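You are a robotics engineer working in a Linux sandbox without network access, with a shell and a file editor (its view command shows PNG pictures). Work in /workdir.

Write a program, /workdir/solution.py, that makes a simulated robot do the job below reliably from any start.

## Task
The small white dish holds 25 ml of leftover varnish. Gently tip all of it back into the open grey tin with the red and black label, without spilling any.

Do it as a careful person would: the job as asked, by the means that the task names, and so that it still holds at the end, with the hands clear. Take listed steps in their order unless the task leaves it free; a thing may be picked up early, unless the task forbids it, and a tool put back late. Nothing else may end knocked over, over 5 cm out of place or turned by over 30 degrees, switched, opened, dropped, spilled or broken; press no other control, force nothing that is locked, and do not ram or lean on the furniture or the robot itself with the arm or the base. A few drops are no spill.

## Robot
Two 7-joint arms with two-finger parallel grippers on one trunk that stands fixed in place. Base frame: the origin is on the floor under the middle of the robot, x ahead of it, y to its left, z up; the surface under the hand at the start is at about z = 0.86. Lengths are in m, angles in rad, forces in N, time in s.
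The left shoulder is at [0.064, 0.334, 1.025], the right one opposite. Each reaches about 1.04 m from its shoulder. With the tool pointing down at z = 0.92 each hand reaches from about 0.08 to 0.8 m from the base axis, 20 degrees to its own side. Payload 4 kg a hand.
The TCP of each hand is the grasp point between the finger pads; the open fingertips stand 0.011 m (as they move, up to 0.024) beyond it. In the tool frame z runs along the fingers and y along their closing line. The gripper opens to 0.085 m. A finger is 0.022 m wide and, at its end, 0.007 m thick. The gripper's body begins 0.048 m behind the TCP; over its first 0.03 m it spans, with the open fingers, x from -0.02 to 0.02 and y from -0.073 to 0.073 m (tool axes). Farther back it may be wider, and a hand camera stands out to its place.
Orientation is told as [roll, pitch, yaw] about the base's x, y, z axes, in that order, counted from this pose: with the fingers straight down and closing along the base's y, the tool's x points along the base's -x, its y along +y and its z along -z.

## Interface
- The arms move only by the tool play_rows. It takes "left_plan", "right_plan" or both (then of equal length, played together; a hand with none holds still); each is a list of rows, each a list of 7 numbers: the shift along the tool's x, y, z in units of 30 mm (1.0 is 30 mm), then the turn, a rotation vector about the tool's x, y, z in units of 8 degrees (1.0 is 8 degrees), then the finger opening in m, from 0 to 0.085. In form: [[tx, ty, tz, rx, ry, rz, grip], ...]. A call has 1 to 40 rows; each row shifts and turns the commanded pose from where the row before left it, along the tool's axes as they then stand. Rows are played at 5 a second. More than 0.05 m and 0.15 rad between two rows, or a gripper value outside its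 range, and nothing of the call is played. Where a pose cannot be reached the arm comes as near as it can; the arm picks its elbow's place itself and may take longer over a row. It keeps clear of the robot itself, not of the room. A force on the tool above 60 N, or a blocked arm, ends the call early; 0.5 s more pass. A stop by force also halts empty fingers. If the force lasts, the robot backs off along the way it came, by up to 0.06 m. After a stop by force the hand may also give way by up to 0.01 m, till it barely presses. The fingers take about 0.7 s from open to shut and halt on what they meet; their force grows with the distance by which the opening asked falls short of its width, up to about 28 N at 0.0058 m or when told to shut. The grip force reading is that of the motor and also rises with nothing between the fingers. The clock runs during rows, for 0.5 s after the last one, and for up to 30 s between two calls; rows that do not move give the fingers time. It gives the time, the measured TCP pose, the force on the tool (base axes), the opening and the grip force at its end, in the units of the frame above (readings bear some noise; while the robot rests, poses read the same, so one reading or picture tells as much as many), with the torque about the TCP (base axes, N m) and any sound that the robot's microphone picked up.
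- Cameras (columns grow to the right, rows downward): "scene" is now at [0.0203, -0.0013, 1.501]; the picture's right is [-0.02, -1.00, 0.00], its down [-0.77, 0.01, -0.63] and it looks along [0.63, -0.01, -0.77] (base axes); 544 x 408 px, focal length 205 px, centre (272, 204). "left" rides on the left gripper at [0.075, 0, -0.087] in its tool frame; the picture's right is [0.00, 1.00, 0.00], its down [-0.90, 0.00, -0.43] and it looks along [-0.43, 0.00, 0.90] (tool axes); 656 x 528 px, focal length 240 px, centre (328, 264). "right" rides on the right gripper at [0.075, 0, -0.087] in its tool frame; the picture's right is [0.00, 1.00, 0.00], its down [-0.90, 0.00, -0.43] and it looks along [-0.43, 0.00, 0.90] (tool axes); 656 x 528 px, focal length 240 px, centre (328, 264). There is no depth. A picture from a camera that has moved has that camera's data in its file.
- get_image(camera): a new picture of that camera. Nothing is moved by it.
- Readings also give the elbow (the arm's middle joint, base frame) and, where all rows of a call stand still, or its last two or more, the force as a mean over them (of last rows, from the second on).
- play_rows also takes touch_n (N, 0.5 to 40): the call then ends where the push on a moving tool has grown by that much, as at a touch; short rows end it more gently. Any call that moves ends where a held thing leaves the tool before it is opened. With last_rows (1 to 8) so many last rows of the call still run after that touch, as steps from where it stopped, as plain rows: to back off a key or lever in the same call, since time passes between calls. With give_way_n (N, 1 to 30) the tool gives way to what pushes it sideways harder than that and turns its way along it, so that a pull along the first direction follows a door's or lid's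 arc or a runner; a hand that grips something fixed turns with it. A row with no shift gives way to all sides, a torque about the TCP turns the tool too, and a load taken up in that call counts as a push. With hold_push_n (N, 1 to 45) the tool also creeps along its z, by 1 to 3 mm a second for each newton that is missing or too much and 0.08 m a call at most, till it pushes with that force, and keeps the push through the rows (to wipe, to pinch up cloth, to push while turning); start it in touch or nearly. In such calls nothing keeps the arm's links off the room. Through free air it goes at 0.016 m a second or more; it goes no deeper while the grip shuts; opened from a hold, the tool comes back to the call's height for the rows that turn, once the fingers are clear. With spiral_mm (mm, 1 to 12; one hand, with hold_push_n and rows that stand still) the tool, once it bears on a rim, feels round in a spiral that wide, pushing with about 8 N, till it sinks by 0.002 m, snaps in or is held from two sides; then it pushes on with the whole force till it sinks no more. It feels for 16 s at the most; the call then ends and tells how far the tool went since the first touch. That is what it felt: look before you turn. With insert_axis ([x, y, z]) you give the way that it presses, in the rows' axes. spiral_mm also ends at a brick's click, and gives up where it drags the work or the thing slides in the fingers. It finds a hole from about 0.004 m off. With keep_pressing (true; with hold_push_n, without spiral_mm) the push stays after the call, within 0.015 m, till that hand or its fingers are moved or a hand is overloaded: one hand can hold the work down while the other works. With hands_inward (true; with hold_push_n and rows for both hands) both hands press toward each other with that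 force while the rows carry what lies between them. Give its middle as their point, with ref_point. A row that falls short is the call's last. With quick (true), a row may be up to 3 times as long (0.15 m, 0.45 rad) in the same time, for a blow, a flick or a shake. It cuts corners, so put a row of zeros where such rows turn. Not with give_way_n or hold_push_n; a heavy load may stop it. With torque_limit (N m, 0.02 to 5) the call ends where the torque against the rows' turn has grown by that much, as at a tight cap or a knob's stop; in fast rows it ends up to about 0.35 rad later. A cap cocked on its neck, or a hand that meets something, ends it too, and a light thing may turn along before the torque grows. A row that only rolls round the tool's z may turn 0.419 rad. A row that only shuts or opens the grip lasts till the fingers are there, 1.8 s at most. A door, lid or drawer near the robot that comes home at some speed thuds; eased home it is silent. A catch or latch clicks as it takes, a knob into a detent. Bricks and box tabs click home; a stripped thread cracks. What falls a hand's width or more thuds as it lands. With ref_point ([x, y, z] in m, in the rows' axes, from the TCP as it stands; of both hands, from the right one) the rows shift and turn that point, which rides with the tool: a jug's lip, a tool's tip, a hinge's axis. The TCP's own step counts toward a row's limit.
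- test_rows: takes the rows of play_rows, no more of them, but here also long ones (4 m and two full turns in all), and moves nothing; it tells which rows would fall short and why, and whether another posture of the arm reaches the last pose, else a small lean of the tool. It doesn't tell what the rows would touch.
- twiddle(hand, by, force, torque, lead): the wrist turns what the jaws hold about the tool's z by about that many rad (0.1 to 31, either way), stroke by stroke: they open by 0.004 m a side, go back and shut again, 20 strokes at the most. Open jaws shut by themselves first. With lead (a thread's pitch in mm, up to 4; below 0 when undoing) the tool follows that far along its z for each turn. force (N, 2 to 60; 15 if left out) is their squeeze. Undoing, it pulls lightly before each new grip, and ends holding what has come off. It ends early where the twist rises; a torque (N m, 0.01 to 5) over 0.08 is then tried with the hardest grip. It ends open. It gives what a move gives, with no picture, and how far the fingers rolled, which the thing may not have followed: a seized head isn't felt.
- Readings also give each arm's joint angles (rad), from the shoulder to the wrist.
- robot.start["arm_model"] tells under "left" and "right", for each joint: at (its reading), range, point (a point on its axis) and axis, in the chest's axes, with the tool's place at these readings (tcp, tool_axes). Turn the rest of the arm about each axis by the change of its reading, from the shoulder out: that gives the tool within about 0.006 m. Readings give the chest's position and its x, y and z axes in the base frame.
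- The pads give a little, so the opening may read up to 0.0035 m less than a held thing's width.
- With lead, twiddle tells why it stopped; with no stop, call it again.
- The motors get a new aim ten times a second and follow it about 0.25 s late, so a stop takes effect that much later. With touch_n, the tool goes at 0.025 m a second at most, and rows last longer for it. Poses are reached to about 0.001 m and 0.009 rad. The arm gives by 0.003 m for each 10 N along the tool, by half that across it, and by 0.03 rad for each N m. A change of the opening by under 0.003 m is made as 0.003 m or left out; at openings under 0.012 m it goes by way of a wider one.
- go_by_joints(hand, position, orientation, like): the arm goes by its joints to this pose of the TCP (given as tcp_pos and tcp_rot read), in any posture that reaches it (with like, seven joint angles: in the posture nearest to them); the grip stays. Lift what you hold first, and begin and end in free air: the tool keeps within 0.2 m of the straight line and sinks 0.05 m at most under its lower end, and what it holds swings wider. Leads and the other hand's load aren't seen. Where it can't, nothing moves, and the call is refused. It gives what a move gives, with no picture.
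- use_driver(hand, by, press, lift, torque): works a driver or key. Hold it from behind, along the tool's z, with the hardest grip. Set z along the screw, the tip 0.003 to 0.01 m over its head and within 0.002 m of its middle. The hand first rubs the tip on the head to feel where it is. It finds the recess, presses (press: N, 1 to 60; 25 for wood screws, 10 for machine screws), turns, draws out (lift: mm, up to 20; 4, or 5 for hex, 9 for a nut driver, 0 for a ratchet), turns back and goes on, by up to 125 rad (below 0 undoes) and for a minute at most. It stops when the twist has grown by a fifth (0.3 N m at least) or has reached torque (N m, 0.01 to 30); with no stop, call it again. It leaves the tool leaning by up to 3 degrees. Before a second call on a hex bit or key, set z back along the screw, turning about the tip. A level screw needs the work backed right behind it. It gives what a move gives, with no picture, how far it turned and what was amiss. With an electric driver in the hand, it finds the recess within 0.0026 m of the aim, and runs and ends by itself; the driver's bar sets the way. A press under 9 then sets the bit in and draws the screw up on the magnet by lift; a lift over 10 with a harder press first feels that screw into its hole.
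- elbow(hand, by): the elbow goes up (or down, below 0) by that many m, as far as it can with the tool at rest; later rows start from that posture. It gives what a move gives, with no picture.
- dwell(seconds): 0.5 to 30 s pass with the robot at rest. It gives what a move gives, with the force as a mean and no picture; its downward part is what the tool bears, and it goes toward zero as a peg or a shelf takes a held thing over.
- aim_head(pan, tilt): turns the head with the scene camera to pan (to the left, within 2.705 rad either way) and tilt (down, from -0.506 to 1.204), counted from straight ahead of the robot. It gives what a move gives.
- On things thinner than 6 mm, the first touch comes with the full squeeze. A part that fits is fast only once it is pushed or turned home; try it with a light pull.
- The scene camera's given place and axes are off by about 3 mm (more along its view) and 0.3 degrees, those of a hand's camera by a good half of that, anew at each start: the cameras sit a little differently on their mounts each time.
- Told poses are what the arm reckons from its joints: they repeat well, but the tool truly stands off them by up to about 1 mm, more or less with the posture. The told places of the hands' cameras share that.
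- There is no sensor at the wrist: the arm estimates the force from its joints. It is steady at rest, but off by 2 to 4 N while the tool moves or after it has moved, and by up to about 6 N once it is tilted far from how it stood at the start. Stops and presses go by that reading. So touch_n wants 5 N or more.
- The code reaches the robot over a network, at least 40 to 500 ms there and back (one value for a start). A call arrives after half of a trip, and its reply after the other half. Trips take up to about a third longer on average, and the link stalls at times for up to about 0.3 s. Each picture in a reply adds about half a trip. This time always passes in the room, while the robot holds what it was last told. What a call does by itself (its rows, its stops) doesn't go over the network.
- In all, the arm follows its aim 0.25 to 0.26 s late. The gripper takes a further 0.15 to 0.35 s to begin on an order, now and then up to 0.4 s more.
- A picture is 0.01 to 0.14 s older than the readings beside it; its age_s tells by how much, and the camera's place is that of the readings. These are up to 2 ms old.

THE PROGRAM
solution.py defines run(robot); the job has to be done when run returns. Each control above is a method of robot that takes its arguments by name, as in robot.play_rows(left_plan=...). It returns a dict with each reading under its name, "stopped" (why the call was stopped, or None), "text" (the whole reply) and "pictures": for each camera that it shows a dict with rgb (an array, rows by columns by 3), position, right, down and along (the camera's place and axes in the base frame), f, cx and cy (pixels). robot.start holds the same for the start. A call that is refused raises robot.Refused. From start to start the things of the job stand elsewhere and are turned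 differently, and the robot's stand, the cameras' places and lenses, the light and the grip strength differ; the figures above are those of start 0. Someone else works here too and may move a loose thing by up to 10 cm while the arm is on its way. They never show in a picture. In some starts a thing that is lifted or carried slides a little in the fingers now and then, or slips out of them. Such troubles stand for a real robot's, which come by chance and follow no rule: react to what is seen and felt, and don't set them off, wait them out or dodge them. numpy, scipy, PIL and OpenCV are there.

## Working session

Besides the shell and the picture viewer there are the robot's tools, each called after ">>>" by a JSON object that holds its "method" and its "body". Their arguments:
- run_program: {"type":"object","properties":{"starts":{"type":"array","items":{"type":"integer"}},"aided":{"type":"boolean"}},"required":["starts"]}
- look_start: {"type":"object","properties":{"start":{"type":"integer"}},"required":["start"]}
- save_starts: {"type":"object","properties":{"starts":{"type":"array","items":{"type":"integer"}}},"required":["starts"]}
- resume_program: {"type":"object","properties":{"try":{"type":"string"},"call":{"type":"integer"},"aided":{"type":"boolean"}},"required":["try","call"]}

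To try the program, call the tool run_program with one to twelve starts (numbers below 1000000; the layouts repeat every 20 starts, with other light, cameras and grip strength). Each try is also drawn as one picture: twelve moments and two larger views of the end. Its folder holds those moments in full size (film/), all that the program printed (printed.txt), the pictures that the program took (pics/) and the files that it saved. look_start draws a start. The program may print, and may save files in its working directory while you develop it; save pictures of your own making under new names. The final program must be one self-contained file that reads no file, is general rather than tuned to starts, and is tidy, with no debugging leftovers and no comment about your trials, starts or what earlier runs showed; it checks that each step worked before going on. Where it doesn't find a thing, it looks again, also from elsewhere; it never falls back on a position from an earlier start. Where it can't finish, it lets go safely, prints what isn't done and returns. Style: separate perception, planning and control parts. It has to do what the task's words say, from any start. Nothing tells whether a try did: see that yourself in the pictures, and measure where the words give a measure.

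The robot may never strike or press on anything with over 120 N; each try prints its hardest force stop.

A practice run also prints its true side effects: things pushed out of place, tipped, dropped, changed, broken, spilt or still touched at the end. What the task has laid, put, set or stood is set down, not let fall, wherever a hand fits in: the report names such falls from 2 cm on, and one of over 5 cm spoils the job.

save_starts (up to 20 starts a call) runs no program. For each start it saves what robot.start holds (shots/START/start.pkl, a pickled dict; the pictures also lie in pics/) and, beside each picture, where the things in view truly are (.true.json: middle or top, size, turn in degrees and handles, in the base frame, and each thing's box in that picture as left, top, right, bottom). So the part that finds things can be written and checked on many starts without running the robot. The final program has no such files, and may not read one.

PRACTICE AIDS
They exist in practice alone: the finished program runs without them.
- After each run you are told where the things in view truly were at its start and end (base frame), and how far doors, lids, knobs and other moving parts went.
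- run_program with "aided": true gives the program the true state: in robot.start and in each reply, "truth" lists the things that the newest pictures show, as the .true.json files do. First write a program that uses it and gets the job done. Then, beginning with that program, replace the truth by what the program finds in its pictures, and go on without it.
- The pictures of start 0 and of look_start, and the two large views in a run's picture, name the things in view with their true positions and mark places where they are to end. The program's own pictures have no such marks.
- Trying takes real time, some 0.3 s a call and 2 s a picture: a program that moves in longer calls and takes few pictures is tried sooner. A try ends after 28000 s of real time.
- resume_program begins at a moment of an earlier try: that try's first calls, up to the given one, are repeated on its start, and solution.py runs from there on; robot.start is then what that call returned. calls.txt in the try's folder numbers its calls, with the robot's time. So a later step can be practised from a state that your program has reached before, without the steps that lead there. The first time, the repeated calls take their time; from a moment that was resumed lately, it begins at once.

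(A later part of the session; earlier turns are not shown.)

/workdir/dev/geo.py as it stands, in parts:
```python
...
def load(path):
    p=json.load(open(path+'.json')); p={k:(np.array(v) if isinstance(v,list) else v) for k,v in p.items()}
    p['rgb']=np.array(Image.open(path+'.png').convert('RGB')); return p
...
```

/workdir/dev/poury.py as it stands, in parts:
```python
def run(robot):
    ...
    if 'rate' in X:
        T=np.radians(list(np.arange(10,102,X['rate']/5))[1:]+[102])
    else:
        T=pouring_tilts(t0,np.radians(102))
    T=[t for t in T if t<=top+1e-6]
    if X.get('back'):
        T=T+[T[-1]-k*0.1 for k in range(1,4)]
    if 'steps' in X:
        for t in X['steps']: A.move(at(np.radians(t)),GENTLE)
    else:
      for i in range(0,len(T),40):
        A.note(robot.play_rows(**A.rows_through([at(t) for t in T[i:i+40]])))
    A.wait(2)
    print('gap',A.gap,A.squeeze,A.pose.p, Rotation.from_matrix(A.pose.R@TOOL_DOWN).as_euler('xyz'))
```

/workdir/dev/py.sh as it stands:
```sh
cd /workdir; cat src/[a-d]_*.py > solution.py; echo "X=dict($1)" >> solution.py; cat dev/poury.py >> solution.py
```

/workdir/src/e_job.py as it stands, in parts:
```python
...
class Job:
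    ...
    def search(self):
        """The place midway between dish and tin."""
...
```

```bash
cd /workdir; for r in 022_start15 025_start100 025_start112 022_start8 033_start341221; do echo == $r; grep -E "g6[0-9]\.[0-9]|GRIP" runs/$r/log.txt | sed -E 's/ +/ /g; s/F\[[^]]*\]//; s/T\[.*//' | cut -c1-150 | grep -v "get_ " | awk 'NR%1==0' | cut -d' ' -f2,3,5,9- | head -24; done; cat dev/build.sh; ls dev
```

```text
== 022_start15
[-0.6 -0.9 share
44 60.4 lift_dish>set_fingers>follow g67.1  D[545, -59, 881] y160.0 t0 rel[-8.6, -0.3, 11.3] 
45 62.8 lift_dish>follow g67.1  D[545, -59, 901] y160.0 t0 rel[-8.0, -0.3, 11.5] 
[ 0.1 0.8]
47 67.8 lift_dish>follow g67.1  D[545, -58, 1061] y161.0 t1 rel[-8.6, 0.1, 11.3] 
[ 0.3 0.7]
49 72.8 aim_at_tin>go_over_tin>follow g66.4  D[391, -93, 1061] y-164.0 t1 rel[-8.9, 0.1, 10.7] 
50 74.8 aim_at_tin>go_over_tin>follow g66.4  D[391, -92, 1023] y-164.0 t1 rel[-8.7, 0.2, 10.8] 
51 77.6 tip_to>tip_through>follow g66.4  D[390, -90, 1027] y-163.0 t9 rel[-9.0, 0.4, 10.5] 
[-0.2 -1.7 share
53 79.1 aim_at_tin>follow g66.4  D[388, -90, 1027] y-163.0 t9 rel[-8.5, -0.1, 10.4] 
54 87.1 empty_dish>tip_through>follow g65.2  D[402, -116, 1049] y-138.0 t100 rel[-8.1, 2.0, 9.8] 
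55 93.9 empty_dish>wait g65.2  D[402, -116, 1049] y-138.0 t100 rel[-8.1, 1.9, 9.6] 
56 101.7 tip_to>tip_through>follow g65.2  D[388, -93, 1024] y-163.0 t8 rel[-8.0, 2.4, 9.9] 
[-0.6 -2.8 share
58 104.1 carry_back>rise_level>follow g65.2  D[388, -92, 1063] y-163.0 t8 rel[-8.6, 1.7, 9.5] 
59 108.7 let_go>carry_back>follow g64.1  D[544, -60, 1065] y165.0 t16 rel[-6.3, 3.5, 7.7] 
60 116.1 let_go>set_down>follow g64.1  D[543, -61, 913] y164.0 t22 rel[-4.2, 3.9, 4.7] 
61 120.0 let_go>set_down>follow g64.1  D[543, -60, 890] y164.0 t22 rel[-5.1, 4.0, 4.6] 
== 025_start100
[ 0.4 -1.4]
28 56.0 lift_dish>set_fingers>follow g66.5  D[497, -111, 881] y113.0 t0 rel[-6.7, 0.0, 7.6] 
29 58.4 lift_dish>follow g66.5  D[497, -111, 901] y113.0 t0 rel[-6.7, -0.1, 7.4] 
[ 0.3 -2.
31 63.6 lift_dish>follow g66.5  D[499, -110, 1064] y113.0 t0 rel[-6.4, -0.2, 7.6] 
[ 0.8 -1.8]
33 68.6 aim_at_tin>go_over_tin>follow g66.0  D[347, -139, 1064] y111.0 t1 rel[-7.8, -0.0, 6.3] 
34 70.6 aim_at_tin>go_over_tin>follow g66.0  D[347, -140, 1023] y111.0 t1 rel[-6.9, -0.2, 6.6] 
35 73.4 tip_to>tip_through>follow g66.0  D[345, -138, 1029] y111.0 t10 rel[-7.5, 0.5, 6.5] 
[-0.3 -2.5 share
37 75.0 aim_at_tin>follow g66.0  D[346, -137, 1027] y110.0 t9 rel[-7.4, -0.2, 6.9] 
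38 83.0 empty_dish>tip_through>follow g66.0  D[356, -167, 1040] y-77.0 t101 rel[-7.6, 0.6, 6.1] 
39 89.8 empty_dish>wait g66.0  D[356, -166, 1040] y-77.0 t101 rel[-7.9, 0.2, 6.7] 
40 97.6 tip_to>tip_through>follow g64.1  D[348, -137, 1030] y110.0 t13 rel[-4.9, -2.8, 2.1] 
[-0.9 -0.5 share
42 100.0 carry_back>rise_level>follow g64.1  D[348, -137, 1065] y110.0 t13 rel[-4.8, -2.9, 2.7] 
43 104.6 let_go>carry_back>follow g64.1  D[501, -110, 1065] y110.0 t13 rel[-5.0, -3.1, 2.5] 
44 112.1 let_go>set_down>follow g64.1  D[500, -110, 908] y110.0 t13 rel[-4.5, -2.7, 1.9] 
45 115.9 let_go>set_down>follow g64.1  D[500, -110, 887] y110.0 t13 rel[-4.4, -3.0, 1.8] 
== 025_start112
[-0.1 -0.6 ]
32 52.9 lift_dish>set_fingers>follow g66.8  D[577, -76, 881] y-76.0 t0 rel[-7.8, 0.6, 7.8] 
33 55.2 lift_dish>follow g66.8  D[577, -76, 900] y-76.0 t0 rel[-7.8, 0.5, 7.9] 
[ 0.1 -1.8]
35 60.2 lift_dish>follow g66.8  D[576, -76, 1064] y-76.0 t0 rel[-7.4, 0.3, 7.3] 
[ 0.5 -1.5]
37 65.8 aim_at_tin>go_over_tin>follow g66.0  D[396, -138, 1063] y-73.0 t0 rel[-8.0, 0.4, 7.6] 
38 67.7 aim_at_tin>go_over_tin>follow g66.0  D[397, -139, 1023] y-73.0 t0 rel[-7.8, 0.7, 7.9] 
39 70.3 tip_to>tip_through>follow g66.0  D[396, -137, 1027] y-73.0 t10 rel[-7.5, 0.5, 7.1] 
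[ 0.2 -1.2]
41 71.7 aim_at_tin>follow g66.0  D[398, -136, 1027] y-73.0 t10 rel[-7.5, 0.1, 7.0] 
42 79.6 empty_dish>tip_through>follow g66.0  D[405, -166, 1042] y101.0 t102 rel[-7.8, 1.2, 5.8] 
43 86.3 empty_dish>wait g66.0  D[405, -166, 1042] y101.0 t102 rel[-7.8, 1.1, 5.8] 
44 94.0 tip_to>tip_through>follow g65.2  D[396, -137, 1026] y-74.0 t8 rel[-6.8, 2.5, 4.3] 
[-0. -0.7 share
46 96.1 carry_back>rise_level>follow g64.4  D[394, -138, 1065] y-74.0 t13 rel[-5.4, 3.7, 3.2] 
47 101.4 let_go>carry_back>follow g64.4  D[574, -77, 1063] y-79.0 t13 rel[-5.3, 3.7, 4.0] 
48 108.8 let_go>set_down>follow g64.4  D[574, -76, 908] y-79.0 t13 rel[-5.6, 3.8, 3.8] 
49 112.6 let_go>set_down>follow g64.4  D[575, -76, 887] y-79.0 t13 rel[-5.2, 3.5, 3.7] 
== 022_start8
[-0.6 -0.3 share
36 52.1 lift_dish>set_fingers>follow g67.2  D[552, -33, 881] y170.0 t0 rel[-8.2, -0.1, 12.3] 
37 54.3 lift_dish>follow g67.2  D[552, -33, 901] y170.0 t0 rel[-8.4, 0.0, 11.9] 
[ 0.3 -0.1]
39 59.0 lift_dish>follow g67.2  D[552, -33, 1061] y170.0 t0 rel[-7.8, -0.4, 11.9] 
[ 0. -0.5]
41 63.9 aim_at_tin>go_over_tin>follow g67.2  D[394, -90, 1062] y172.0 t0 rel[-8.0, 0.1, 11.8] 
42 65.8 aim_at_tin>go_over_tin>follow g67.2  D[393, -90, 1022] y172.0 t0 rel[-8.5, 0.2, 12.1] 
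43 68.4 tip_to>tip_through>follow g66.0  D[393, -87, 1027] y165.0 t8 rel[-8.3, -0.5, 12.2] 
[-0.7 1.1 share
45 69.7 aim_at_tin>follow g66.0  D[394, -88, 1027] y165.0 t9 rel[-8.3, 0.4, 11.8] 
46 77.5 empty_dish>tip_through>follow g65.6  D[402, -113, 1045] y-146.0 t101 rel[-7.1, 1.4, 9.6] 
47 84.1 empty_dish>wait g65.6  D[402, -113, 1045] y-146.0 t101 rel[-7.3, 1.6, 9.9] 
48 91.8 tip_to>tip_through>follow g65.2  D[393, -91, 1026] y164.0 t9 rel[-6.8, 1.8, 7.8] 
[-1.3 -1.1 share
50 93.8 carry_back>rise_level>follow g65.2  D[392, -91, 1063] y164.0 t9 rel[-7.2, 2.5, 8.5] 
51 98.5 let_go>carry_back>follow g65.2  D[551, -33, 1062] y162.0 t9 rel[-6.7, 1.9, 7.5] 
52 105.8 let_go>set_down>follow g65.2  D[551, -33, 908] y162.0 t9 rel[-6.4, 2.1, 8.0] 
53 109.5 let_go>set_down>follow g65.2  D[551, -33, 885] y162.0 t9 rel[-6.6, 1.9, 8.3] 
== 033_start341221
[-0.4 0.4 share
28 47.5 lift_dish>set_fingers>follow g67.2  D[544, -17, 881] y1.0 t0 rel[-9.9, 1.0, 7.5] 
29 49.7 lift_dish>follow g67.2  D[545, -17, 901] y1.0 t0 rel[-9.4, 0.9, 7.5] 
[ 0.2 -1.3]
31 54.5 lift_dish>follow g67.2  D[544, -18, 1061] y1.0 t1 rel[-9.5, -0.2, 8.0] 
[ 0.2 -0.7]
33 60.7 aim_at_tin>go_over_tin>follow g67.2  D[332, -96, 1062] y-3.0 t1 rel[-10.3, -0.4, 7.3] 
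34 62.5 aim_at_tin>go_over_tin>follow g67.2  D[331, -96, 1022] y-3.0 t1 rel[-9.6, 0.4, 6.9] 
35 65.2 tip_to>tip_through>follow g67.2  D[330, -95, 1027] y-3.0 t10 rel[-10.1, -0.1, 7.2] 
[-0.4 2.6 share
37 66.4 aim_at_tin>follow g67.2  D[331, -97, 1026] y-3.0 t10 rel[-9.2, 0.5, 7.3] 
38 74.2 empty_dish>tip_through>follow g67.2  D[353, -116, 1043] y59.0 t102 rel[-9.1, -0.5, 6.7] 
39 80.8 empty_dish>wait g67.2  D[353, -116, 1043] y59.0 t102 rel[-9.3, -0.6, 6.6] 
40 88.5 tip_to>tip_through>follow g66.4  D[332, -95, 1023] y4.0 t5 rel[-10.7, -0.7, 5.3] 
[-2.1 2.8 share
42 90.4 carry_home>rise_level>follow g66.4  D[332, -96, 1062] y4.0 t4 rel[-10.2, -0.7, 5.8] 
43 96.5 carry_home>follow g66.4  D[545, -17, 1061] y8.0 t5 rel[-10.3, -0.8, 6.1] 
44 103.8 set_down>follow g65.6  D[545, -16, 909] y9.0 t9 rel[-9.5, -1.9, 4.5] 
45 107.6 set_down>follow g65.6  D[545, -16, 885] y9.0 t9 rel[-9.8, -2.1, 4.5] 
#!/bin/bash
cd /workdir
cat src/[a-e]_*.py > solution.py
if [ "$1" = dev ]; then sed -i 's/^    return centre if support/    globals()["_LAST"]=(support,len(rays))\n&/' solution.py; cat dev/wrap.py >> solution.py; fi
python3 -c "import ast;ast.parse(open('solution.py').read())" && wc -l solution.py
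aided_v2.py
base.py
build.sh
chk_first.py
clean_v1.py
clean_v2.py
fake.py
fake_drop.py
geo.py
hand.py
kin.py
pk.py
pourx.py
poury.py
probe.py
px.sh
py.sh
resume_drop.py
sheet.py
side.py
src_v1
sum.py
t_dbg.py
t_fill.py
t_held.py
t_held2.py
t_plan.py
t_rim.py
t_room.py
t_st.py
t_start.py
wrap.py
```

```bash
cd /workdir; cat > dev/gl.sh <<'E'
for r in "$@"; do echo == $r; grep -E "g6[0-9]\.[0-9]" runs/$r/log.txt | grep -v " get_ " | sed -E 's/ +/ /g; s/F\[[^]]*\]//; s/T\[.*//; s/p\[[^]]*\]//; s/D\[[^]]*\]//' | cut -d' ' -f2,3,5- | cut -c1-120; done
E
bash dev/gl.sh 044_start544434; python3 - <<'E'
import re,glob
rows=[]
for f in sorted(glob.glob('/workdir/runs/*/log.txt')):
    L=[l for l in open(f) if re.search(r' g6\d\.\d',l) and 'rel[' in l]
    if len(L)<8: continue
    g=[float(re.search(r' g(6\d\.\d)',l)[1]) for l in L]
    rel=[list(map(float,re.search(r'rel\[(.*?)\]',l)[1].split(','))) for l in L]
    sd=[l for l in L if 'set_down' in l or 'put_back' in l]
    t=int(re.search(r' t(\d+) ',sd[0])[1]) if sd else -1
    print(f[14:-8],g[0],g[-1],'t',t,'rel0',rel[1],'relend',rel[-2])
E
```

```text
== 044_start544434
28 51.9 lift_dish>set_fingers>follow  g66.4   y-109.0 t0 rel[-5.6, 0.3, 6.9] 
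29 54.2 lift_dish>follow  g66.4   y-109.0 t0 rel[-5.7, -0.2, 6.3] 
31 59.2 lift_dish>follow  g65.9   y-109.0 t0 rel[-5.9, -0.3, 6.4] 
33 65.2 aim_at_tin>go_over_tin>follow  g65.9   y-103.0 t0 rel[-6.0, 0.4, 6.7] 
34 67.1 aim_at_tin>go_over_tin>follow  g65.9   y-103.0 t0 rel[-6.3, 0.1, 6.4] 
35 69.8 tip_to>tip_through>follow  g65.9   y-103.0 t10 rel[-6.0, 0.3, 6.7] 
37 71.1 aim_at_tin>follow  g65.9   y-103.0 t10 rel[-5.9, 0.2, 6.7] 
38 79.0 empty_dish>tip_through>follow  g65.9   y-154.0 t102 rel[-6.0, -0.7, 5.9] 
39 85.7 empty_dish>wait  g65.9   y-154.0 t103 rel[-6.2, -0.2, 5.2] 
40 93.4 tip_to>tip_through>follow  g65.9   y-103.0 t0 rel[-5.9, 0.5, 6.1] 
42 95.6 carry_home>rise_level>follow  g65.9   y-103.0 t0 rel[-6.0, 0.2, 6.3] 
43 101.1 carry_home>follow  g65.2   y-110.0 t9 rel[-4.5, 2.6, 3.2] 
44 108.5 set_down>follow  g65.2   y-110.0 t9 rel[-4.6, 2.1, 3.8] 
45 112.1 set_down>follow  g65.2   y-110.0 t9 rel[-4.8, 2.8, 3.4] 
008_start3 66.0 63.7 t 16 rel0 [-10.9, -0.4, 7.4] relend [-11.3, 3.5, -2.2]
009_start17 67.3 67.3 t 0 rel0 [-11.4, 0.7, 6.9] relend [-11.4, 0.4, 6.8]
009_start2 67.2 67.2 t 0 rel0 [-7.6, -0.3, 6.7] relend [-7.2, 0.5, 6.9]
009_start6 67.3 67.3 t 1 rel0 [-6.5, 0.3, 6.6] relend [-5.4, -0.2, 6.5]
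009_start9 66.0 65.3 t 9 rel0 [-9.8, -0.3, 5.0] relend [-9.4, 1.3, 3.4]
021_start0 66.0 66.4 t 9 rel0 [-7.5, -0.2, 10.1] relend [-7.9, -1.6, 9.5]
021_start1 67.1 67.1 t 0 rel0 [-9.9, 0.1, 3.4] relend [-9.9, 0.2, 3.5]
021_start17 67.0 66.2 t 0 rel0 [-9.9, 1.2, 6.9] relend [-10.5, 0.9, 7.4]
021_start4 66.2 66.2 t 0 rel0 [-4.5, -0.0, 5.7] relend [-4.3, -0.6, 5.9]
021_start5 66.5 66.5 t 0 rel0 [-4.1, -0.0, 5.7] relend [-3.4, -0.3, 5.8]
021_start6 67.3 67.3 t 0 rel0 [-4.6, 0.8, 6.4] relend [-4.9, 0.5, 5.9]
022_start10 66.9 66.9 t 0 rel0 [-8.9, -0.3, 6.1] relend [-8.7, 0.2, 6.4]
022_start11 67.2 66.0 t 4 rel0 [-8.0, -0.5, 5.2] relend [-9.9, 0.6, 4.3]
022_start13 66.8 66.1 t 3 rel0 [-7.6, -0.4, 7.0] relend [-7.8, 0.5, 5.4]
022_start14 67.2 66.8 t 3 rel0 [-8.5, -0.1, 3.0] relend [-8.7, -0.5, 1.7]
022_start15 67.1 64.1 t 22 rel0 [-8.0, -0.3, 11.5] relend [-4.2, 3.9, 4.7]
022_start16 67.2 67.2 t 0 rel0 [-6.7, 0.2, 6.8] relend [-6.8, 0.3, 7.2]
022_start18 67.2 67.2 t 0 rel0 [-8.7, -0.6, 10.3] relend [-9.0, -0.0, 9.5]
022_start19 66.5 64.3 t 14 rel0 [-8.7, -0.5, 10.9] relend [-6.8, -4.0, 4.2]
022_start7 67.2 67.2 t 0 rel0 [-7.8, 0.1, 6.6] relend [-8.4, -0.1, 6.4]
022_start8 67.2 65.2 t 9 rel0 [-8.4, 0.0, 11.9] relend [-6.4, 2.1, 8.0]
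023_start21 66.8 66.4 t 0 rel0 [-7.0, 1.4, 6.3] relend [-6.7, 0.5, 7.6]
023_start28 67.2 66.1 t 0 rel0 [-6.1, -0.3, 6.9] relend [-4.4, -0.8, 8.0]
024_start22 67.3 67.3 t 0 rel0 [-7.5, 0.3, 4.1] relend [-7.8, -0.1, 3.8]
024_start23 66.4 66.4 t 0 rel0 [-7.5, -0.6, 5.2] relend [-7.3, 0.1, 5.1]
024_start24 67.5 65.9 t 2 rel0 [-9.0, 0.2, 9.9] relend [-10.0, -0.3, 8.7]
024_start26 67.2 65.2 t 1 rel0 [-10.9, 0.7, 11.5] relend [-10.3, -0.9, 10.2]
025_start100 66.5 64.1 t 13 rel0 [-6.7, -0.1, 7.4] relend [-4.5, -2.7, 1.9]
025_start102 67.1 67.1 t 0 rel0 [-7.0, -0.3, 4.1] relend [-6.3, -0.8, 3.5]
025_start103 66.5 65.3 t 9 rel0 [-8.9, 0.5, 8.4] relend [-8.8, -1.9, 5.7]
025_start109 66.5 65.5 t 5 rel0 [-6.1, 0.7, 6.5] relend [-5.7, -1.1, 4.5]
025_start112 66.8 64.4 t 13 rel0 [-7.8, 0.5, 7.9] relend [-5.6, 3.8, 3.8]
025_start113 66.0 64.5 t 13 rel0 [-9.5, -0.7, 8.3] relend [-8.8, 2.3, 5.7]
025_start115 65.9 65.9 t 0 rel0 [-10.3, 0.6, 10.1] relend [-10.0, 0.9, 9.8]
025_start118 66.3 65.7 t 5 rel0 [-10.5, -0.1, 7.0] relend [-8.6, 1.3, 5.4]
033_start341221 67.2 65.6 t 9 rel0 [-9.4, 0.9, 7.5] relend [-9.5, -1.9, 4.5]
035_start1 67.1 67.1 t 0 rel0 [-9.2, 0.3, 5.1] relend [-9.1, -0.1, 4.2]
035_start16 67.2 67.2 t 1 rel0 [-6.9, -0.4, 5.9] relend [-3.1, 0.5, 7.0]
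035_start17 66.2 66.2 t 0 rel0 [-10.2, 0.4, 6.3] relend [-9.4, 0.4, 6.5]
035_start2 67.2 67.2 t 1 rel0 [-10.2, -0.0, 5.3] relend [-9.4, -0.1, 6.0]
035_start4 67.0 65.9 t 0 rel0 [-6.7, -0.0, 5.2] relend [-6.7, -0.3, 5.6]
035_start5 67.2 67.2 t 0 rel0 [-4.5, 0.0, 6.6] relend [-5.4, 0.2, 5.9]
035_start7 67.2 67.2 t 0 rel0 [-8.1, -0.2, 7.2] relend [-8.2, -0.1, 6.5]
036_start7 67.2 67.2 t 0 rel0 [-7.6, 0.3, 6.8] relend [-7.5, 0.3, 7.2]
044_start544434 66.4 65.2 t 9 rel0 [-5.7, -0.2, 6.3] relend [-4.6, 2.1, 3.8]
```

```bash
cd /workdir; ls runs | sed -n 1,40p | tr '\n' ' '; for r in runs/01[0-9]_* runs/020_*; do echo "$r $(grep -h '^X=' $r/solution.py) $(wc -l < $r/calls.txt)"; done; bash dev/gl.sh 009_start2 | head -20
sed -i "s/for t in X\['steps'\]: A.move(at(np.radians(t)),GENTLE)/for t in X['steps']: A.move(at(np.radians(t)),GENTLE); print(t,A.gap,end='; ')/" dev/poury.py; bash dev/py.sh "steps=(17,26,30,34,38,42,46,51,56,62,68,85,102)"
```

```text
002_start0 003_start0 004_start0 004_start3 004_start6 005_start12 005_start25 005_start3 005_start47 006_start3 007_start3 008_start2 008_start3 008_start6 009_start17 009_start2 009_start6 009_start9 010_start6 011_start6 012_start6 013_start6 014_start6 015_start6 016_start6 017_start6 018_start6 019_start6 020_start6 021_start0 021_start1 021_start17 021_start4 021_start5 021_start6 022_start10 022_start11 022_start13 022_start14 022_start15 runs/010_start6  89
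runs/011_start6  90
runs/012_start6  42
runs/013_start6 X=dict(rate=15) 51
runs/014_start6 X=dict(fwd=0.016) 60
runs/015_start6 X=dict(top=51) 52
runs/016_start6 X=dict(gap=0.004) 60
runs/017_start6 X=dict(rate=3) 54
runs/018_start6 X=dict(rate=7.5) 52
runs/019_start6 X=dict(rate=5.5) 52
runs/020_start6 X=dict(rate=40) 51
== 009_start2
36 58.3 lift_dish>set_fingers  g67.2   y-79.0 t0 rel[-7.4, 0.5, 6.7] 
37 60.8 lift_dish  g67.2   y-79.0 t0 rel[-7.6, -0.3, 6.7] 
39 65.9 lift_dish  g67.2   y-78.0 t0 rel[-7.1, -0.3, 6.7] 
41 75.0 aim_at_tin  g67.2   y-163.0 t0 rel[-7.1, 0.4, 6.6] 
43 78.0 aim_at_tin  g67.2   y-163.0 t0 rel[-6.8, -0.5, 6.6] 
44 79.9 aim_at_tin  g67.2   y-163.0 t0 rel[-7.5, -0.1, 6.2] 
45 84.1 empty_dish>tip_to  g67.2   y-162.0 t17 rel[-7.1, -0.1, 7.0] 
47 88.7 empty_dish>tip_to  g67.2   y-159.0 t34 rel[-7.0, -0.4, 6.6] 
48 92.8 empty_dish>tip_to  g67.2   y-153.0 t51 rel[-7.4, 0.5, 6.1] 
49 97.0 empty_dish>tip_to  g67.2   y-146.0 t67 rel[-6.9, -0.3, 6.6] 
50 101.1 empty_dish>tip_to  g67.2   y-137.0 t85 rel[-7.3, -0.6, 6.1] 
51 105.2 empty_dish>tip_to  g67.2   y-128.0 t102 rel[-7.0, 0.3, 6.5] 
52 111.0 empty_dish>wait  g67.2   y-128.0 t102 rel[-7.0, 0.4, 6.4] 
53 113.6 empty_dish>tip_to  g67.2   y-137.0 t85 rel[-7.1, -0.4, 6.4] 
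54 116.1 empty_dish>tip_to  g67.2   y-146.0 t68 rel[-6.4, -0.3, 6.9] 
55 118.6 empty_dish>tip_to  g67.2   y-153.0 t51 rel[-7.2, 0.4, 6.3] 
56 121.2 empty_dish>tip_to  g67.2   y-159.0 t34 rel[-6.9, -0.4, 6.7] 
57 123.7 empty_dish>tip_to  g67.2   y-162.0 t17 rel[-6.7, -0.0, 6.7] 
58 126.2 empty_dish>tip_to  g67.2   y-163.0 t0 rel[-7.5, -0.3, 6.8] 
```

>>> {"method": "resume_program", "body": {"try": "037_start544434", "call": 37}}

```text
start 544434: the program ran to its end; ended at 103 s after 14 calls; force stops 0; side effects: glue dish tipped; spilled 2 ml, and the words allow no drop; glue dish is still touched; picture: runs/045_start544434/film.png
truly, at the start (base frame, m): glue dish middle [0.533, -0.037, 0.881], turned -109.0 degrees; polyurethane tin middle [0.357, -0.121, 0.926], turned -137.0 degrees; sander switch middle [0.307, -0.03, 0.999], slid to -0.004 (shut -0.004, open 0.004); speed dial middle [0.238, 0.053, 1.012], turned to 100.0 degrees (shut 0.0, open 200.0); orbital sander middle [0.255, 0.031, 0.951], turned 128.0 degrees; green-jawed bar clamp middle [0.345, -0.406, 0.904], turned 70.0 degrees; beer caddy middle [0.392, 0.256, 0.942], turned 32.0 degrees; block plane middle [0.3, -0.297, 0.926], turned 33.0 degrees; black-jawed bar clamp middle [0.4, -0.383, 0.915], turned 60.0 degrees; black-jawed bar clamp middle [0.49, -0.331, 0.945], turned 79.0 degrees; clamp trigger middle [0.401, -0.363, 0.948], turned to -0.0 degrees (shut 0.0, open 22.0); cardboard box lid middle [0.307, -0.3, 0.904], turned to -0.0 degrees (shut 0.0, open 150.0); clamp release lever middle [0.435, -0.357, 0.948], turned to -0.0 degrees (shut 0.0, open 14.0); clamp trigger middle [0.313, -0.379, 0.942], turned to -0.0 degrees (shut 0.0, open 22.0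); dust box middle [0.209, 0.09, 0.912], turned 128.0 degrees; claw hammer middle [0.346, -0.249, 0.872], turned 4.0 degrees
truly, at the end (base frame, m): glue dish middle [0.354, -0.116, 1.039], turned -151.0 degrees; polyurethane tin middle [0.357, -0.121, 0.926], turned -137.0 degrees; sander switch middle [0.307, -0.03, 0.999], slid to -0.004 (shut -0.004, open 0.004); orbital sander middle [0.255, 0.031, 0.951], turned 128.0 degrees; claw hammer middle [0.346, -0.249, 0.872], turned 4.0 degrees; wood shaving middle [0.418, -0.025, 0.871], turned 120.0 degrees; black-jawed bar clamp middle [0.491, -0.331, 0.945], turned 79.0 degrees; green-jawed bar clamp middle [0.345, -0.406, 0.904], turned 70.0 degrees; black-jawed bar clamp middle [0.4, -0.383, 0.915], turned 60.0 degrees; speed dial middle [0.238, 0.053, 1.012], turned to 100.0 degrees (shut 0.0, open 200.0); sanding pad middle [0.275, 0.005, 0.872], turned to 0.0 degrees (shut 0.0, open 360.0); block plane middle [0.3, -0.297, 0.926], turned 33.0 degrees; cardboard box lid middle [0.307, -0.3, 0.904], turned to -0.0 degrees (shut 0.0, open 150.0); black-jawed bar clamp middle [0.502, -0.309, 0.895], turned 79.0 degrees; small cardboard box middle [0.307, -0.3, 0.882], turned 86.0 degrees; glue cap middle [0.447, 0.572, 1.097], turned 28.0 degrees
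truly, parts that move: sander switch slides from -4 (shut) to 4 (open) mm: -4 at the start, -4 to -4 on the way, -4 at the end; speed dial turns from 0 (shut) to 200 (open) degrees: 100 at the start, 100 to 100 on the way, 100 at the end; clamp trigger turns from 0 (shut) to 22 (open) degrees: -0 at the start, -0 to -0 on the way, -0 at the end; cardboard box lid turns from 0 (shut) to 150 (open) degrees: -0 at the start, -0 to -0 on the way, -0 at the end; clamp release lever turns from 0 (shut) to 14 (open) degrees: -0 at the start, -0 to -0 on the way, -0 at the end; clamp trigger turns from 0 (shut) to 22 (open) degrees: -0 at the start, -0 to -0 on the way, -0 at the end; sanding pad turns from 0 (shut) to 360 (open) degrees: 0 at the start, 0 to 0 on the way, 0 at the end
az -53.23686562526647 tilt 10.274312061806054 lip [ 0.35589999 -0.11922446  1.03251616] tin [ 0.35591275 -0.11925067  0.98388377]
17 0.0672; 26 0.0672; 30 0.0672; 34 0.0672; 38 0.0672; 42 0.0672; 46 0.0672; 51 0.0672; 56 0.0672; 62 0.0672; 68 0.0672; 85 0.0672; 102 0.0672; gap 0.0672 43.6 [ 0.3584 -0.1218  1.0354] [ 0.004 -1.161  2.211]
```

```bash
cd /workdir; bash dev/py.sh "steps=(17,26,30,34,38,42,46,51,56,62,68,85,102),fwd=0.02,gap=0.006"
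```

```text
(no output)
```

>>> {"method": "resume_program", "body": {"try": "037_start544434", "call": 37}}

```text
start 544434: the program ran to its end; ended at 105 s after 15 calls; force stops 0; side effects: glue dish tipped; spilled 1 ml, and the words allow no drop; glue dish is still touched; picture: runs/046_start544434/film.png
truly, at the start (base frame, m): glue dish middle [0.533, -0.037, 0.881], turned -109.0 degrees; polyurethane tin middle [0.357, -0.121, 0.926], turned -137.0 degrees; sander switch middle [0.307, -0.03, 0.999], slid to -0.004 (shut -0.004, open 0.004); speed dial middle [0.238, 0.053, 1.012], turned to 100.0 degrees (shut 0.0, open 200.0); orbital sander middle [0.255, 0.031, 0.951], turned 128.0 degrees; green-jawed bar clamp middle [0.345, -0.406, 0.904], turned 70.0 degrees; beer caddy middle [0.392, 0.256, 0.942], turned 32.0 degrees; block plane middle [0.3, -0.297, 0.926], turned 33.0 degrees; black-jawed bar clamp middle [0.4, -0.383, 0.915], turned 60.0 degrees; black-jawed bar clamp middle [0.49, -0.331, 0.945], turned 79.0 degrees; clamp trigger middle [0.401, -0.363, 0.948], turned to -0.0 degrees (shut 0.0, open 22.0); cardboard box lid middle [0.307, -0.3, 0.904], turned to -0.0 degrees (shut 0.0, open 150.0); clamp release lever middle [0.435, -0.357, 0.948], turned to -0.0 degrees (shut 0.0, open 14.0); clamp trigger middle [0.313, -0.379, 0.942], turned to -0.0 degrees (shut 0.0, open 22.0); dust box middle [0.209, 0.09, 0.912], turned 128.0 degrees; claw hammer middle [0.346, -0.249, 0.872], turned 4.0 degrees
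truly, at the end (base frame, m): glue dish middle [0.368, -0.133, 1.024], turned -155.0 degrees; polyurethane tin middle [0.357, -0.121, 0.926], turned -137.0 degrees; black-jawed bar clamp middle [0.491, -0.331, 0.945], turned 79.0 degrees; claw hammer middle [0.346, -0.249, 0.872], turned 4.0 degrees; black-jawed bar clamp middle [0.4, -0.383, 0.915], turned 60.0 degrees; green-jawed bar clamp middle [0.345, -0.406, 0.904], turned 70.0 degrees; wood shaving middle [0.418, -0.025, 0.871], turned 120.0 degrees; orbital sander middle [0.255, 0.031, 0.951], turned 128.0 degrees; cardboard box lid middle [0.307, -0.3, 0.904], turned to -0.0 degrees (shut 0.0, open 150.0); block plane middle [0.3, -0.297, 0.926], turned 33.0 degrees; black-jawed bar clamp middle [0.502, -0.309, 0.895], turned 79.0 degrees; sanding pad middle [0.275, 0.005, 0.872], turned to 0.0 degrees (shut 0.0, open 360.0); small cardboard box middle [0.307, -0.3, 0.882], turned 86.0 degrees; clamp trigger middle [0.46, -0.323, 0.925], turned to -0.0 degrees (shut 0.0, open 22.0); speed dial middle [0.238, 0.053, 1.012], turned to 100.0 degrees (shut 0.0, open 200.0); clamp trigger middle [0.401, -0.363, 0.948], turned to -0.0 degrees (shut 0.0, open 22.0)
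truly, parts that move: sander switch slides from -4 (shut) to 4 (open) mm: -4 at the start, -4 to -4 on the way, -4 at the end; speed dial turns from 0 (shut) to 200 (open) degrees: 100 at the start, 100 to 100 on the way, 100 at the end; clamp trigger turns from 0 (shut) to 22 (open) degrees: -0 at the start, -0 to -0 on the way, -0 at the end; cardboard box lid turns from 0 (shut) to 150 (open) degrees: -0 at the start, -0 to -0 on the way, -0 at the end; clamp release lever turns from 0 (shut) to 14 (open) degrees: -0 at the start, -0 to -0 on the way, -0 at the end; clamp trigger turns from 0 (shut) to 22 (open) degrees: -0 at the start, -0 to -0 on the way, -0 at the end; sanding pad turns from 0 (shut) to 360 (open) degrees: 0 at the start, 0 to 0 on the way, 0 at the end; clamp trigger turns from 0 (shut) to 22 (open) degrees: -0 at the start, -0 to -0 on the way, -0 at the end
az -53.23686562526647 tilt 10.274312061806054 lip [ 0.35589999 -0.11922446  1.03251616] tin [ 0.35591275 -0.11925067  0.98388377]
17 0.0672; 26 0.0672; 30 0.0659; 34 0.0659; 38 0.0657; 42 0.0657; 46 0.0657; 51 0.0657; 56 0.0657; 62 0.0657; 68 0.0657; 85 0.0657; 102 0.0657; gap 0.0657 39.4 [ 0.3706 -0.1375  1.0203] [-2.000e-03 -1.149e+00  2.215e+00]
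```

```bash
cd /workdir; bash dev/py.sh "rate=7.5"
```

```text
(no output)
```

>>> {"method": "resume_program", "body": {"try": "037_start544434", "call": 37}}

```text
start 544434: the program ran to its end; ended at 87 s after 3 calls; force stops 0; side effects: glue dish tipped; spilled 1 ml, and the words allow no drop; glue dish is still touched; picture: runs/047_start544434/film.png
truly, at the start (base frame, m): glue dish middle [0.533, -0.037, 0.881], turned -109.0 degrees; polyurethane tin middle [0.357, -0.121, 0.926], turned -137.0 degrees; sander switch middle [0.307, -0.03, 0.999], slid to -0.004 (shut -0.004, open 0.004); speed dial middle [0.238, 0.053, 1.012], turned to 100.0 degrees (shut 0.0, open 200.0); orbital sander middle [0.255, 0.031, 0.951], turned 128.0 degrees; green-jawed bar clamp middle [0.345, -0.406, 0.904], turned 70.0 degrees; beer caddy middle [0.392, 0.256, 0.942], turned 32.0 degrees; block plane middle [0.3, -0.297, 0.926], turned 33.0 degrees; black-jawed bar clamp middle [0.4, -0.383, 0.915], turned 60.0 degrees; black-jawed bar clamp middle [0.49, -0.331, 0.945], turned 79.0 degrees; clamp trigger middle [0.401, -0.363, 0.948], turned to -0.0 degrees (shut 0.0, open 22.0); cardboard box lid middle [0.307, -0.3, 0.904], turned to -0.0 degrees (shut 0.0, open 150.0); clamp release lever middle [0.435, -0.357, 0.948], turned to -0.0 degrees (shut 0.0, open 14.0); clamp trigger middle [0.313, -0.379, 0.942], turned to -0.0 degrees (shut 0.0, open 22.0); dust box middle [0.209, 0.09, 0.912], turned 128.0 degrees; claw hammer middle [0.346, -0.249, 0.872], turned 4.0 degrees
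truly, at the end (base frame, m): glue dish middle [0.356, -0.116, 1.04], turned -157.0 degrees; polyurethane tin middle [0.357, -0.121, 0.926], turned -137.0 degrees; sander switch middle [0.307, -0.03, 0.999], slid to -0.004 (shut -0.004, open 0.004); orbital sander middle [0.255, 0.031, 0.951], turned 128.0 degrees; wood shaving middle [0.418, -0.025, 0.871], turned 120.0 degrees; claw hammer middle [0.346, -0.249, 0.872], turned 4.0 degrees; black-jawed bar clamp middle [0.491, -0.331, 0.945], turned 79.0 degrees; green-jawed bar clamp middle [0.345, -0.406, 0.904], turned 70.0 degrees; speed dial middle [0.238, 0.053, 1.012], turned to 100.0 degrees (shut 0.0, open 200.0); black-jawed bar clamp middle [0.4, -0.383, 0.915], turned 60.0 degrees; sanding pad middle [0.275, 0.005, 0.872], turned to 0.0 degrees (shut 0.0, open 360.0); block plane middle [0.3, -0.297, 0.926], turned 33.0 degrees; cardboard box lid middle [0.307, -0.3, 0.904], turned to -0.0 degrees (shut 0.0, open 150.0); black-jawed bar clamp middle [0.502, -0.309, 0.895], turned 79.0 degrees; small cardboard box middle [0.307, -0.3, 0.882], turned 86.0 degrees; glue cap middle [0.447, 0.572, 1.097], turned 28.0 degrees
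truly, parts that move: sander switch slides from -4 (shut) to 4 (open) mm: -4 at the start, -4 to -4 on the way, -4 at the end; speed dial turns from 0 (shut) to 200 (open) degrees: 100 at the start, 100 to 100 on the way, 100 at the end; clamp trigger turns from 0 (shut) to 22 (open) degrees: -0 at the start, -0 to -0 on the way, -0 at the end; cardboard box lid turns from 0 (shut) to 150 (open) degrees: -0 at the start, -0 to -0 on the way, -0 at the end; clamp release lever turns from 0 (shut) to 14 (open) degrees: -0 at the start, -0 to -0 on the way, -0 at the end; clamp trigger turns from 0 (shut) to 22 (open) degrees: -0 at the start, -0 to -0 on the way, -0 at the end; sanding pad turns from 0 (shut) to 360 (open) degrees: 0 at the start, 0 to 0 on the way, 0 at the end
az -53.23686562526647 tilt 10.274312061806054 lip [ 0.35589999 -0.11922446  1.03251616] tin [ 0.35591275 -0.11925067  0.98388377]
gap 0.0657 38.6 [ 0.3577 -0.1211  1.0358] [ 2.000e-03 -1.152e+00  2.210e+00]
```

```bash
cd /workdir; ls runs/010_start6 runs/011_start6 | tr '\n' ' '; python3 - <<'E'
import pickle,glob,numpy as np
from PIL import Image
fs=sorted(glob.glob('/workdir/runs/011_start6/l*.pkl'))
print(len(fs))
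ims=[]
for f in fs[:14]:
    d=pickle.load(open(f,'rb'))['pictures']['left']['rgb']
    im=Image.fromarray(np.asarray(d,np.uint8)).crop((248,184,408,364)).resize((320,360),Image.LANCZOS); ims.append(im)
W=Image.new('RGB',(320*5,360*3))
for i,im in enumerate(ims): W.paste(im,(320*(i%5),360*(i//5)))
W.save('/workdir/pics/a.png')
E
```

```text
runs/010_start6: calls.txt film film.png l00_17.pkl l01_34.pkl l02_38.pkl l03_42.pkl l04_46.pkl l05_51.pkl l06_56.pkl l07_62.pkl l08_68.pkl l09_85.pkl l10_102.pkl l11_51.pkl l12_0.pkl l13_end.pkl pics printed.txt r00_17.pkl r01_34.pkl r02_38.pkl r03_42.pkl r04_46.pkl r05_51.pkl r06_56.pkl r07_62.pkl r08_68.pkl r09_85.pkl r10_102.pkl r11_51.pkl r12_0.pkl r13_end.pkl solution.py  runs/011_start6: calls.txt film film.png l00_17.pkl l01_34.pkl l02_38.pkl l03_42.pkl l04_46.pkl l05_51.pkl l06_56.pkl l07_62.pkl l08_68.pkl l09_85.pkl l10_102.pkl l11_51.pkl l12_0.pkl l13_end.pkl pics printed.txt r00_17.pkl r01_34.pkl r02_38.pkl r03_42.pkl r04_46.pkl r05_51.pkl r06_56.pkl r07_62.pkl r08_68.pkl r09_85.pkl r10_102.pkl r11_51.pkl r12_0.pkl r13_end.pkl solution.py 14
```

View /workdir/pics/a.png

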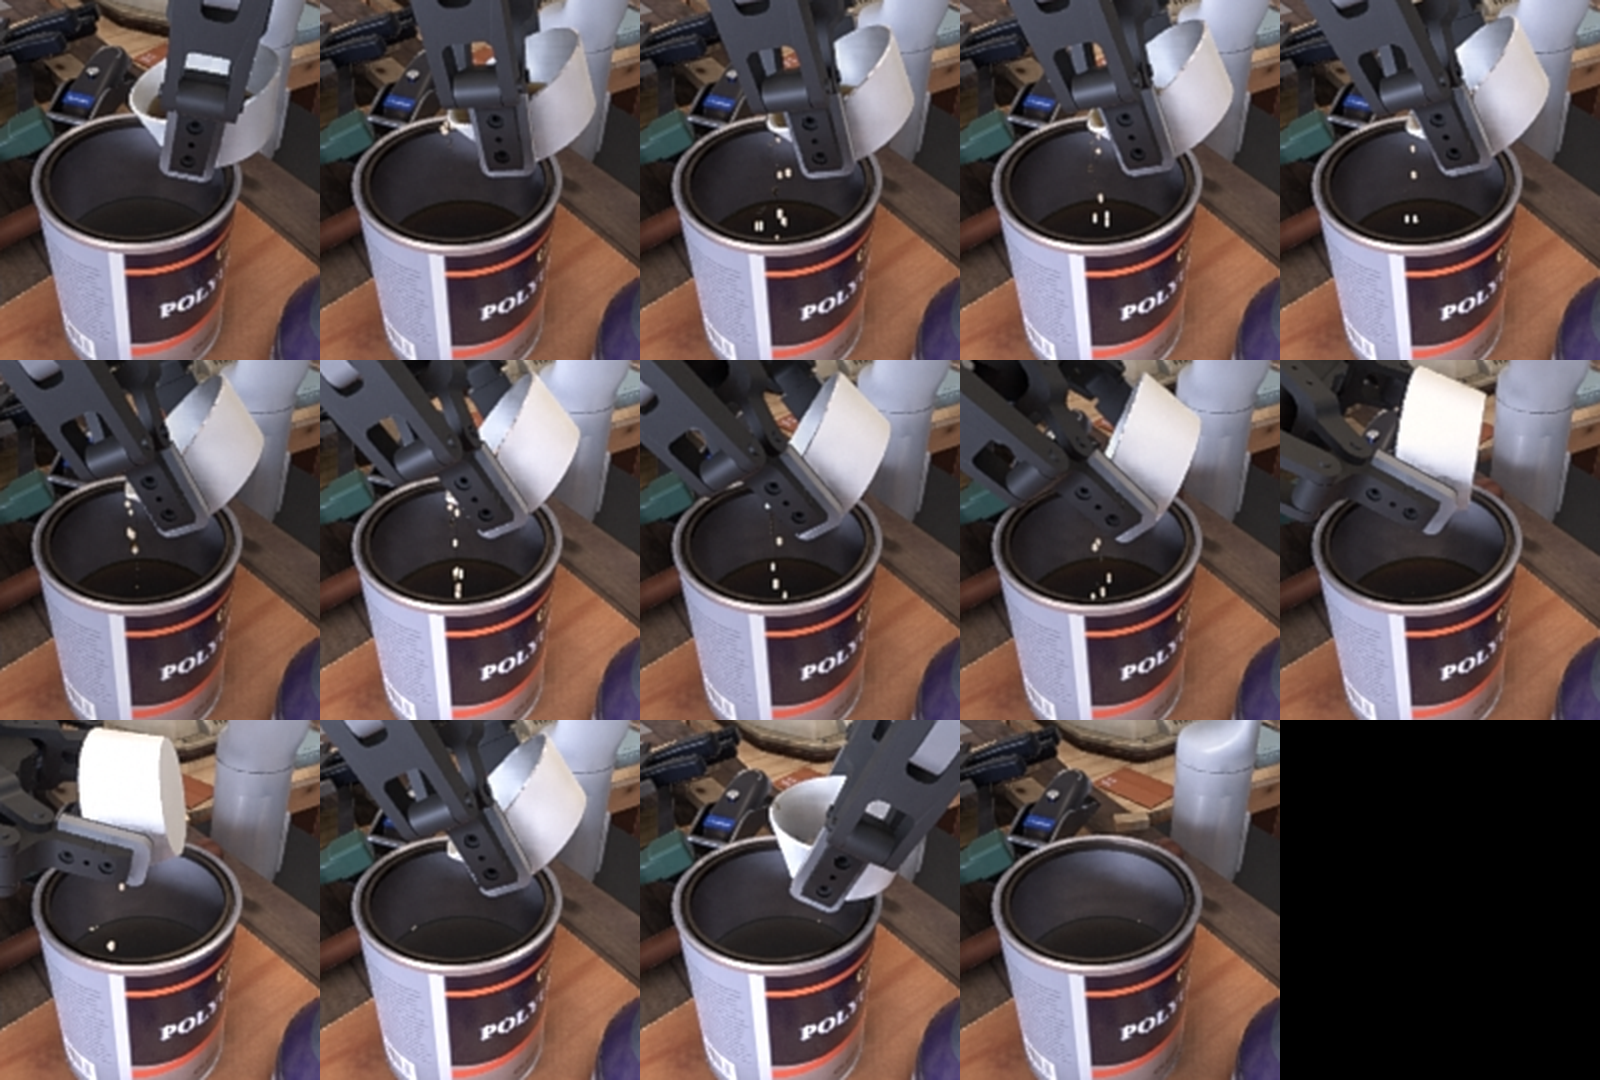

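```bash
cd /workdir; bash dev/py.sh "steps=(17,26,30,34,38,42,46,51,56,62,68,85,102),fwd=0.018,gap=0.008"
```

```text
(no output)
```

>>> {"method": "resume_program", "body": {"try": "037_start544434", "call": 37}}

```text
start 544434: the program ran to its end; ended at 105 s after 15 calls; force stops 0; side effects: glue dish tipped; glue dish is still touched; picture: runs/048_start544434/film.png
truly, at the start (base frame, m): glue dish middle [0.533, -0.037, 0.881], turned -109.0 degrees; polyurethane tin middle [0.357, -0.121, 0.926], turned -137.0 degrees; sander switch middle [0.307, -0.03, 0.999], slid to -0.004 (shut -0.004, open 0.004); speed dial middle [0.238, 0.053, 1.012], turned to 100.0 degrees (shut 0.0, open 200.0); orbital sander middle [0.255, 0.031, 0.951], turned 128.0 degrees; green-jawed bar clamp middle [0.345, -0.406, 0.904], turned 70.0 degrees; beer caddy middle [0.392, 0.256, 0.942], turned 32.0 degrees; block plane middle [0.3, -0.297, 0.926], turned 33.0 degrees; black-jawed bar clamp middle [0.4, -0.383, 0.915], turned 60.0 degrees; black-jawed bar clamp middle [0.49, -0.331, 0.945], turned 79.0 degrees; clamp trigger middle [0.401, -0.363, 0.948], turned to -0.0 degrees (shut 0.0, open 22.0); cardboard box lid middle [0.307, -0.3, 0.904], turned to -0.0 degrees (shut 0.0, open 150.0); clamp release lever middle [0.435, -0.357, 0.948], turned to -0.0 degrees (shut 0.0, open 14.0); clamp trigger middle [0.313, -0.379, 0.942], turned to -0.0 degrees (shut 0.0, open 22.0); dust box middle [0.209, 0.09, 0.912], turned 128.0 degrees; claw hammer middle [0.346, -0.249, 0.872], turned 4.0 degrees
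truly, at the end (base frame, m): glue dish middle [0.365, -0.131, 1.027], turned -152.0 degrees; polyurethane tin middle [0.357, -0.121, 0.926], turned -137.0 degrees; sander switch middle [0.307, -0.03, 0.999], slid to -0.004 (shut -0.004, open 0.004); black-jawed bar clamp middle [0.491, -0.331, 0.945], turned 79.0 degrees; claw hammer middle [0.346, -0.249, 0.872], turned 4.0 degrees; black-jawed bar clamp middle [0.4, -0.383, 0.915], turned 60.0 degrees; green-jawed bar clamp middle [0.345, -0.406, 0.904], turned 70.0 degrees; orbital sander middle [0.255, 0.031, 0.951], turned 128.0 degrees; wood shaving middle [0.418, -0.025, 0.871], turned 120.0 degrees; block plane middle [0.3, -0.297, 0.926], turned 33.0 degrees; cardboard box lid middle [0.307, -0.3, 0.904], turned to -0.0 degrees (shut 0.0, open 150.0); black-jawed bar clamp middle [0.502, -0.309, 0.895], turned 79.0 degrees; sanding pad middle [0.275, 0.005, 0.872], turned to 0.0 degrees (shut 0.0, open 360.0); small cardboard box middle [0.307, -0.3, 0.882], turned 86.0 degrees; clamp trigger middle [0.46, -0.323, 0.925], turned to -0.0 degrees (shut 0.0, open 22.0); speed dial middle [0.238, 0.053, 1.012], turned to 100.0 degrees (shut 0.0, open 200.0)
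truly, parts that move: sander switch slides from -4 (shut) to 4 (open) mm: -4 at the start, -4 to -4 on the way, -4 at the end; speed dial turns from 0 (shut) to 200 (open) degrees: 100 at the start, 100 to 100 on the way, 100 at the end; clamp trigger turns from 0 (shut) to 22 (open) degrees: -0 at the start, -0 to -0 on the way, -0 at the end; cardboard box lid turns from 0 (shut) to 150 (open) degrees: -0 at the start, -0 to -0 on the way, -0 at the end; clamp release lever turns from 0 (shut) to 14 (open) degrees: -0 at the start, -0 to -0 on the way, -0 at the end; clamp trigger turns from 0 (shut) to 22 (open) degrees: -0 at the start, -0 to -0 on the way, -0 at the end; sanding pad turns from 0 (shut) to 360 (open) degrees: 0 at the start, 0 to 0 on the way, 0 at the end; clamp trigger turns from 0 (shut) to 22 (open) degrees: -0 at the start, -0 to -0 on the way, -0 at the end
az -53.23686562526647 tilt 10.274312061806054 lip [ 0.35589999 -0.11922446  1.03251616] tin [ 0.35591275 -0.11925067  0.98388377]
17 0.0672; 26 0.0672; 30 0.0672; 34 0.0672; 38 0.0672; 42 0.0672; 46 0.0672; 51 0.0659; 56 0.0659; 62 0.0659; 68 0.0659; 85 0.0659; 102 0.0659; gap 0.0659 40.1 [ 0.369  -0.1364  1.0228] [-0.021 -1.157  2.232]
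```

```bash
cd /workdir; bash dev/py.sh "steps=(17,26,30,34,38,42,46,51,56,62,68,85,102),fwd=0.018,gap=0.02"
```

```text
(no output)
```

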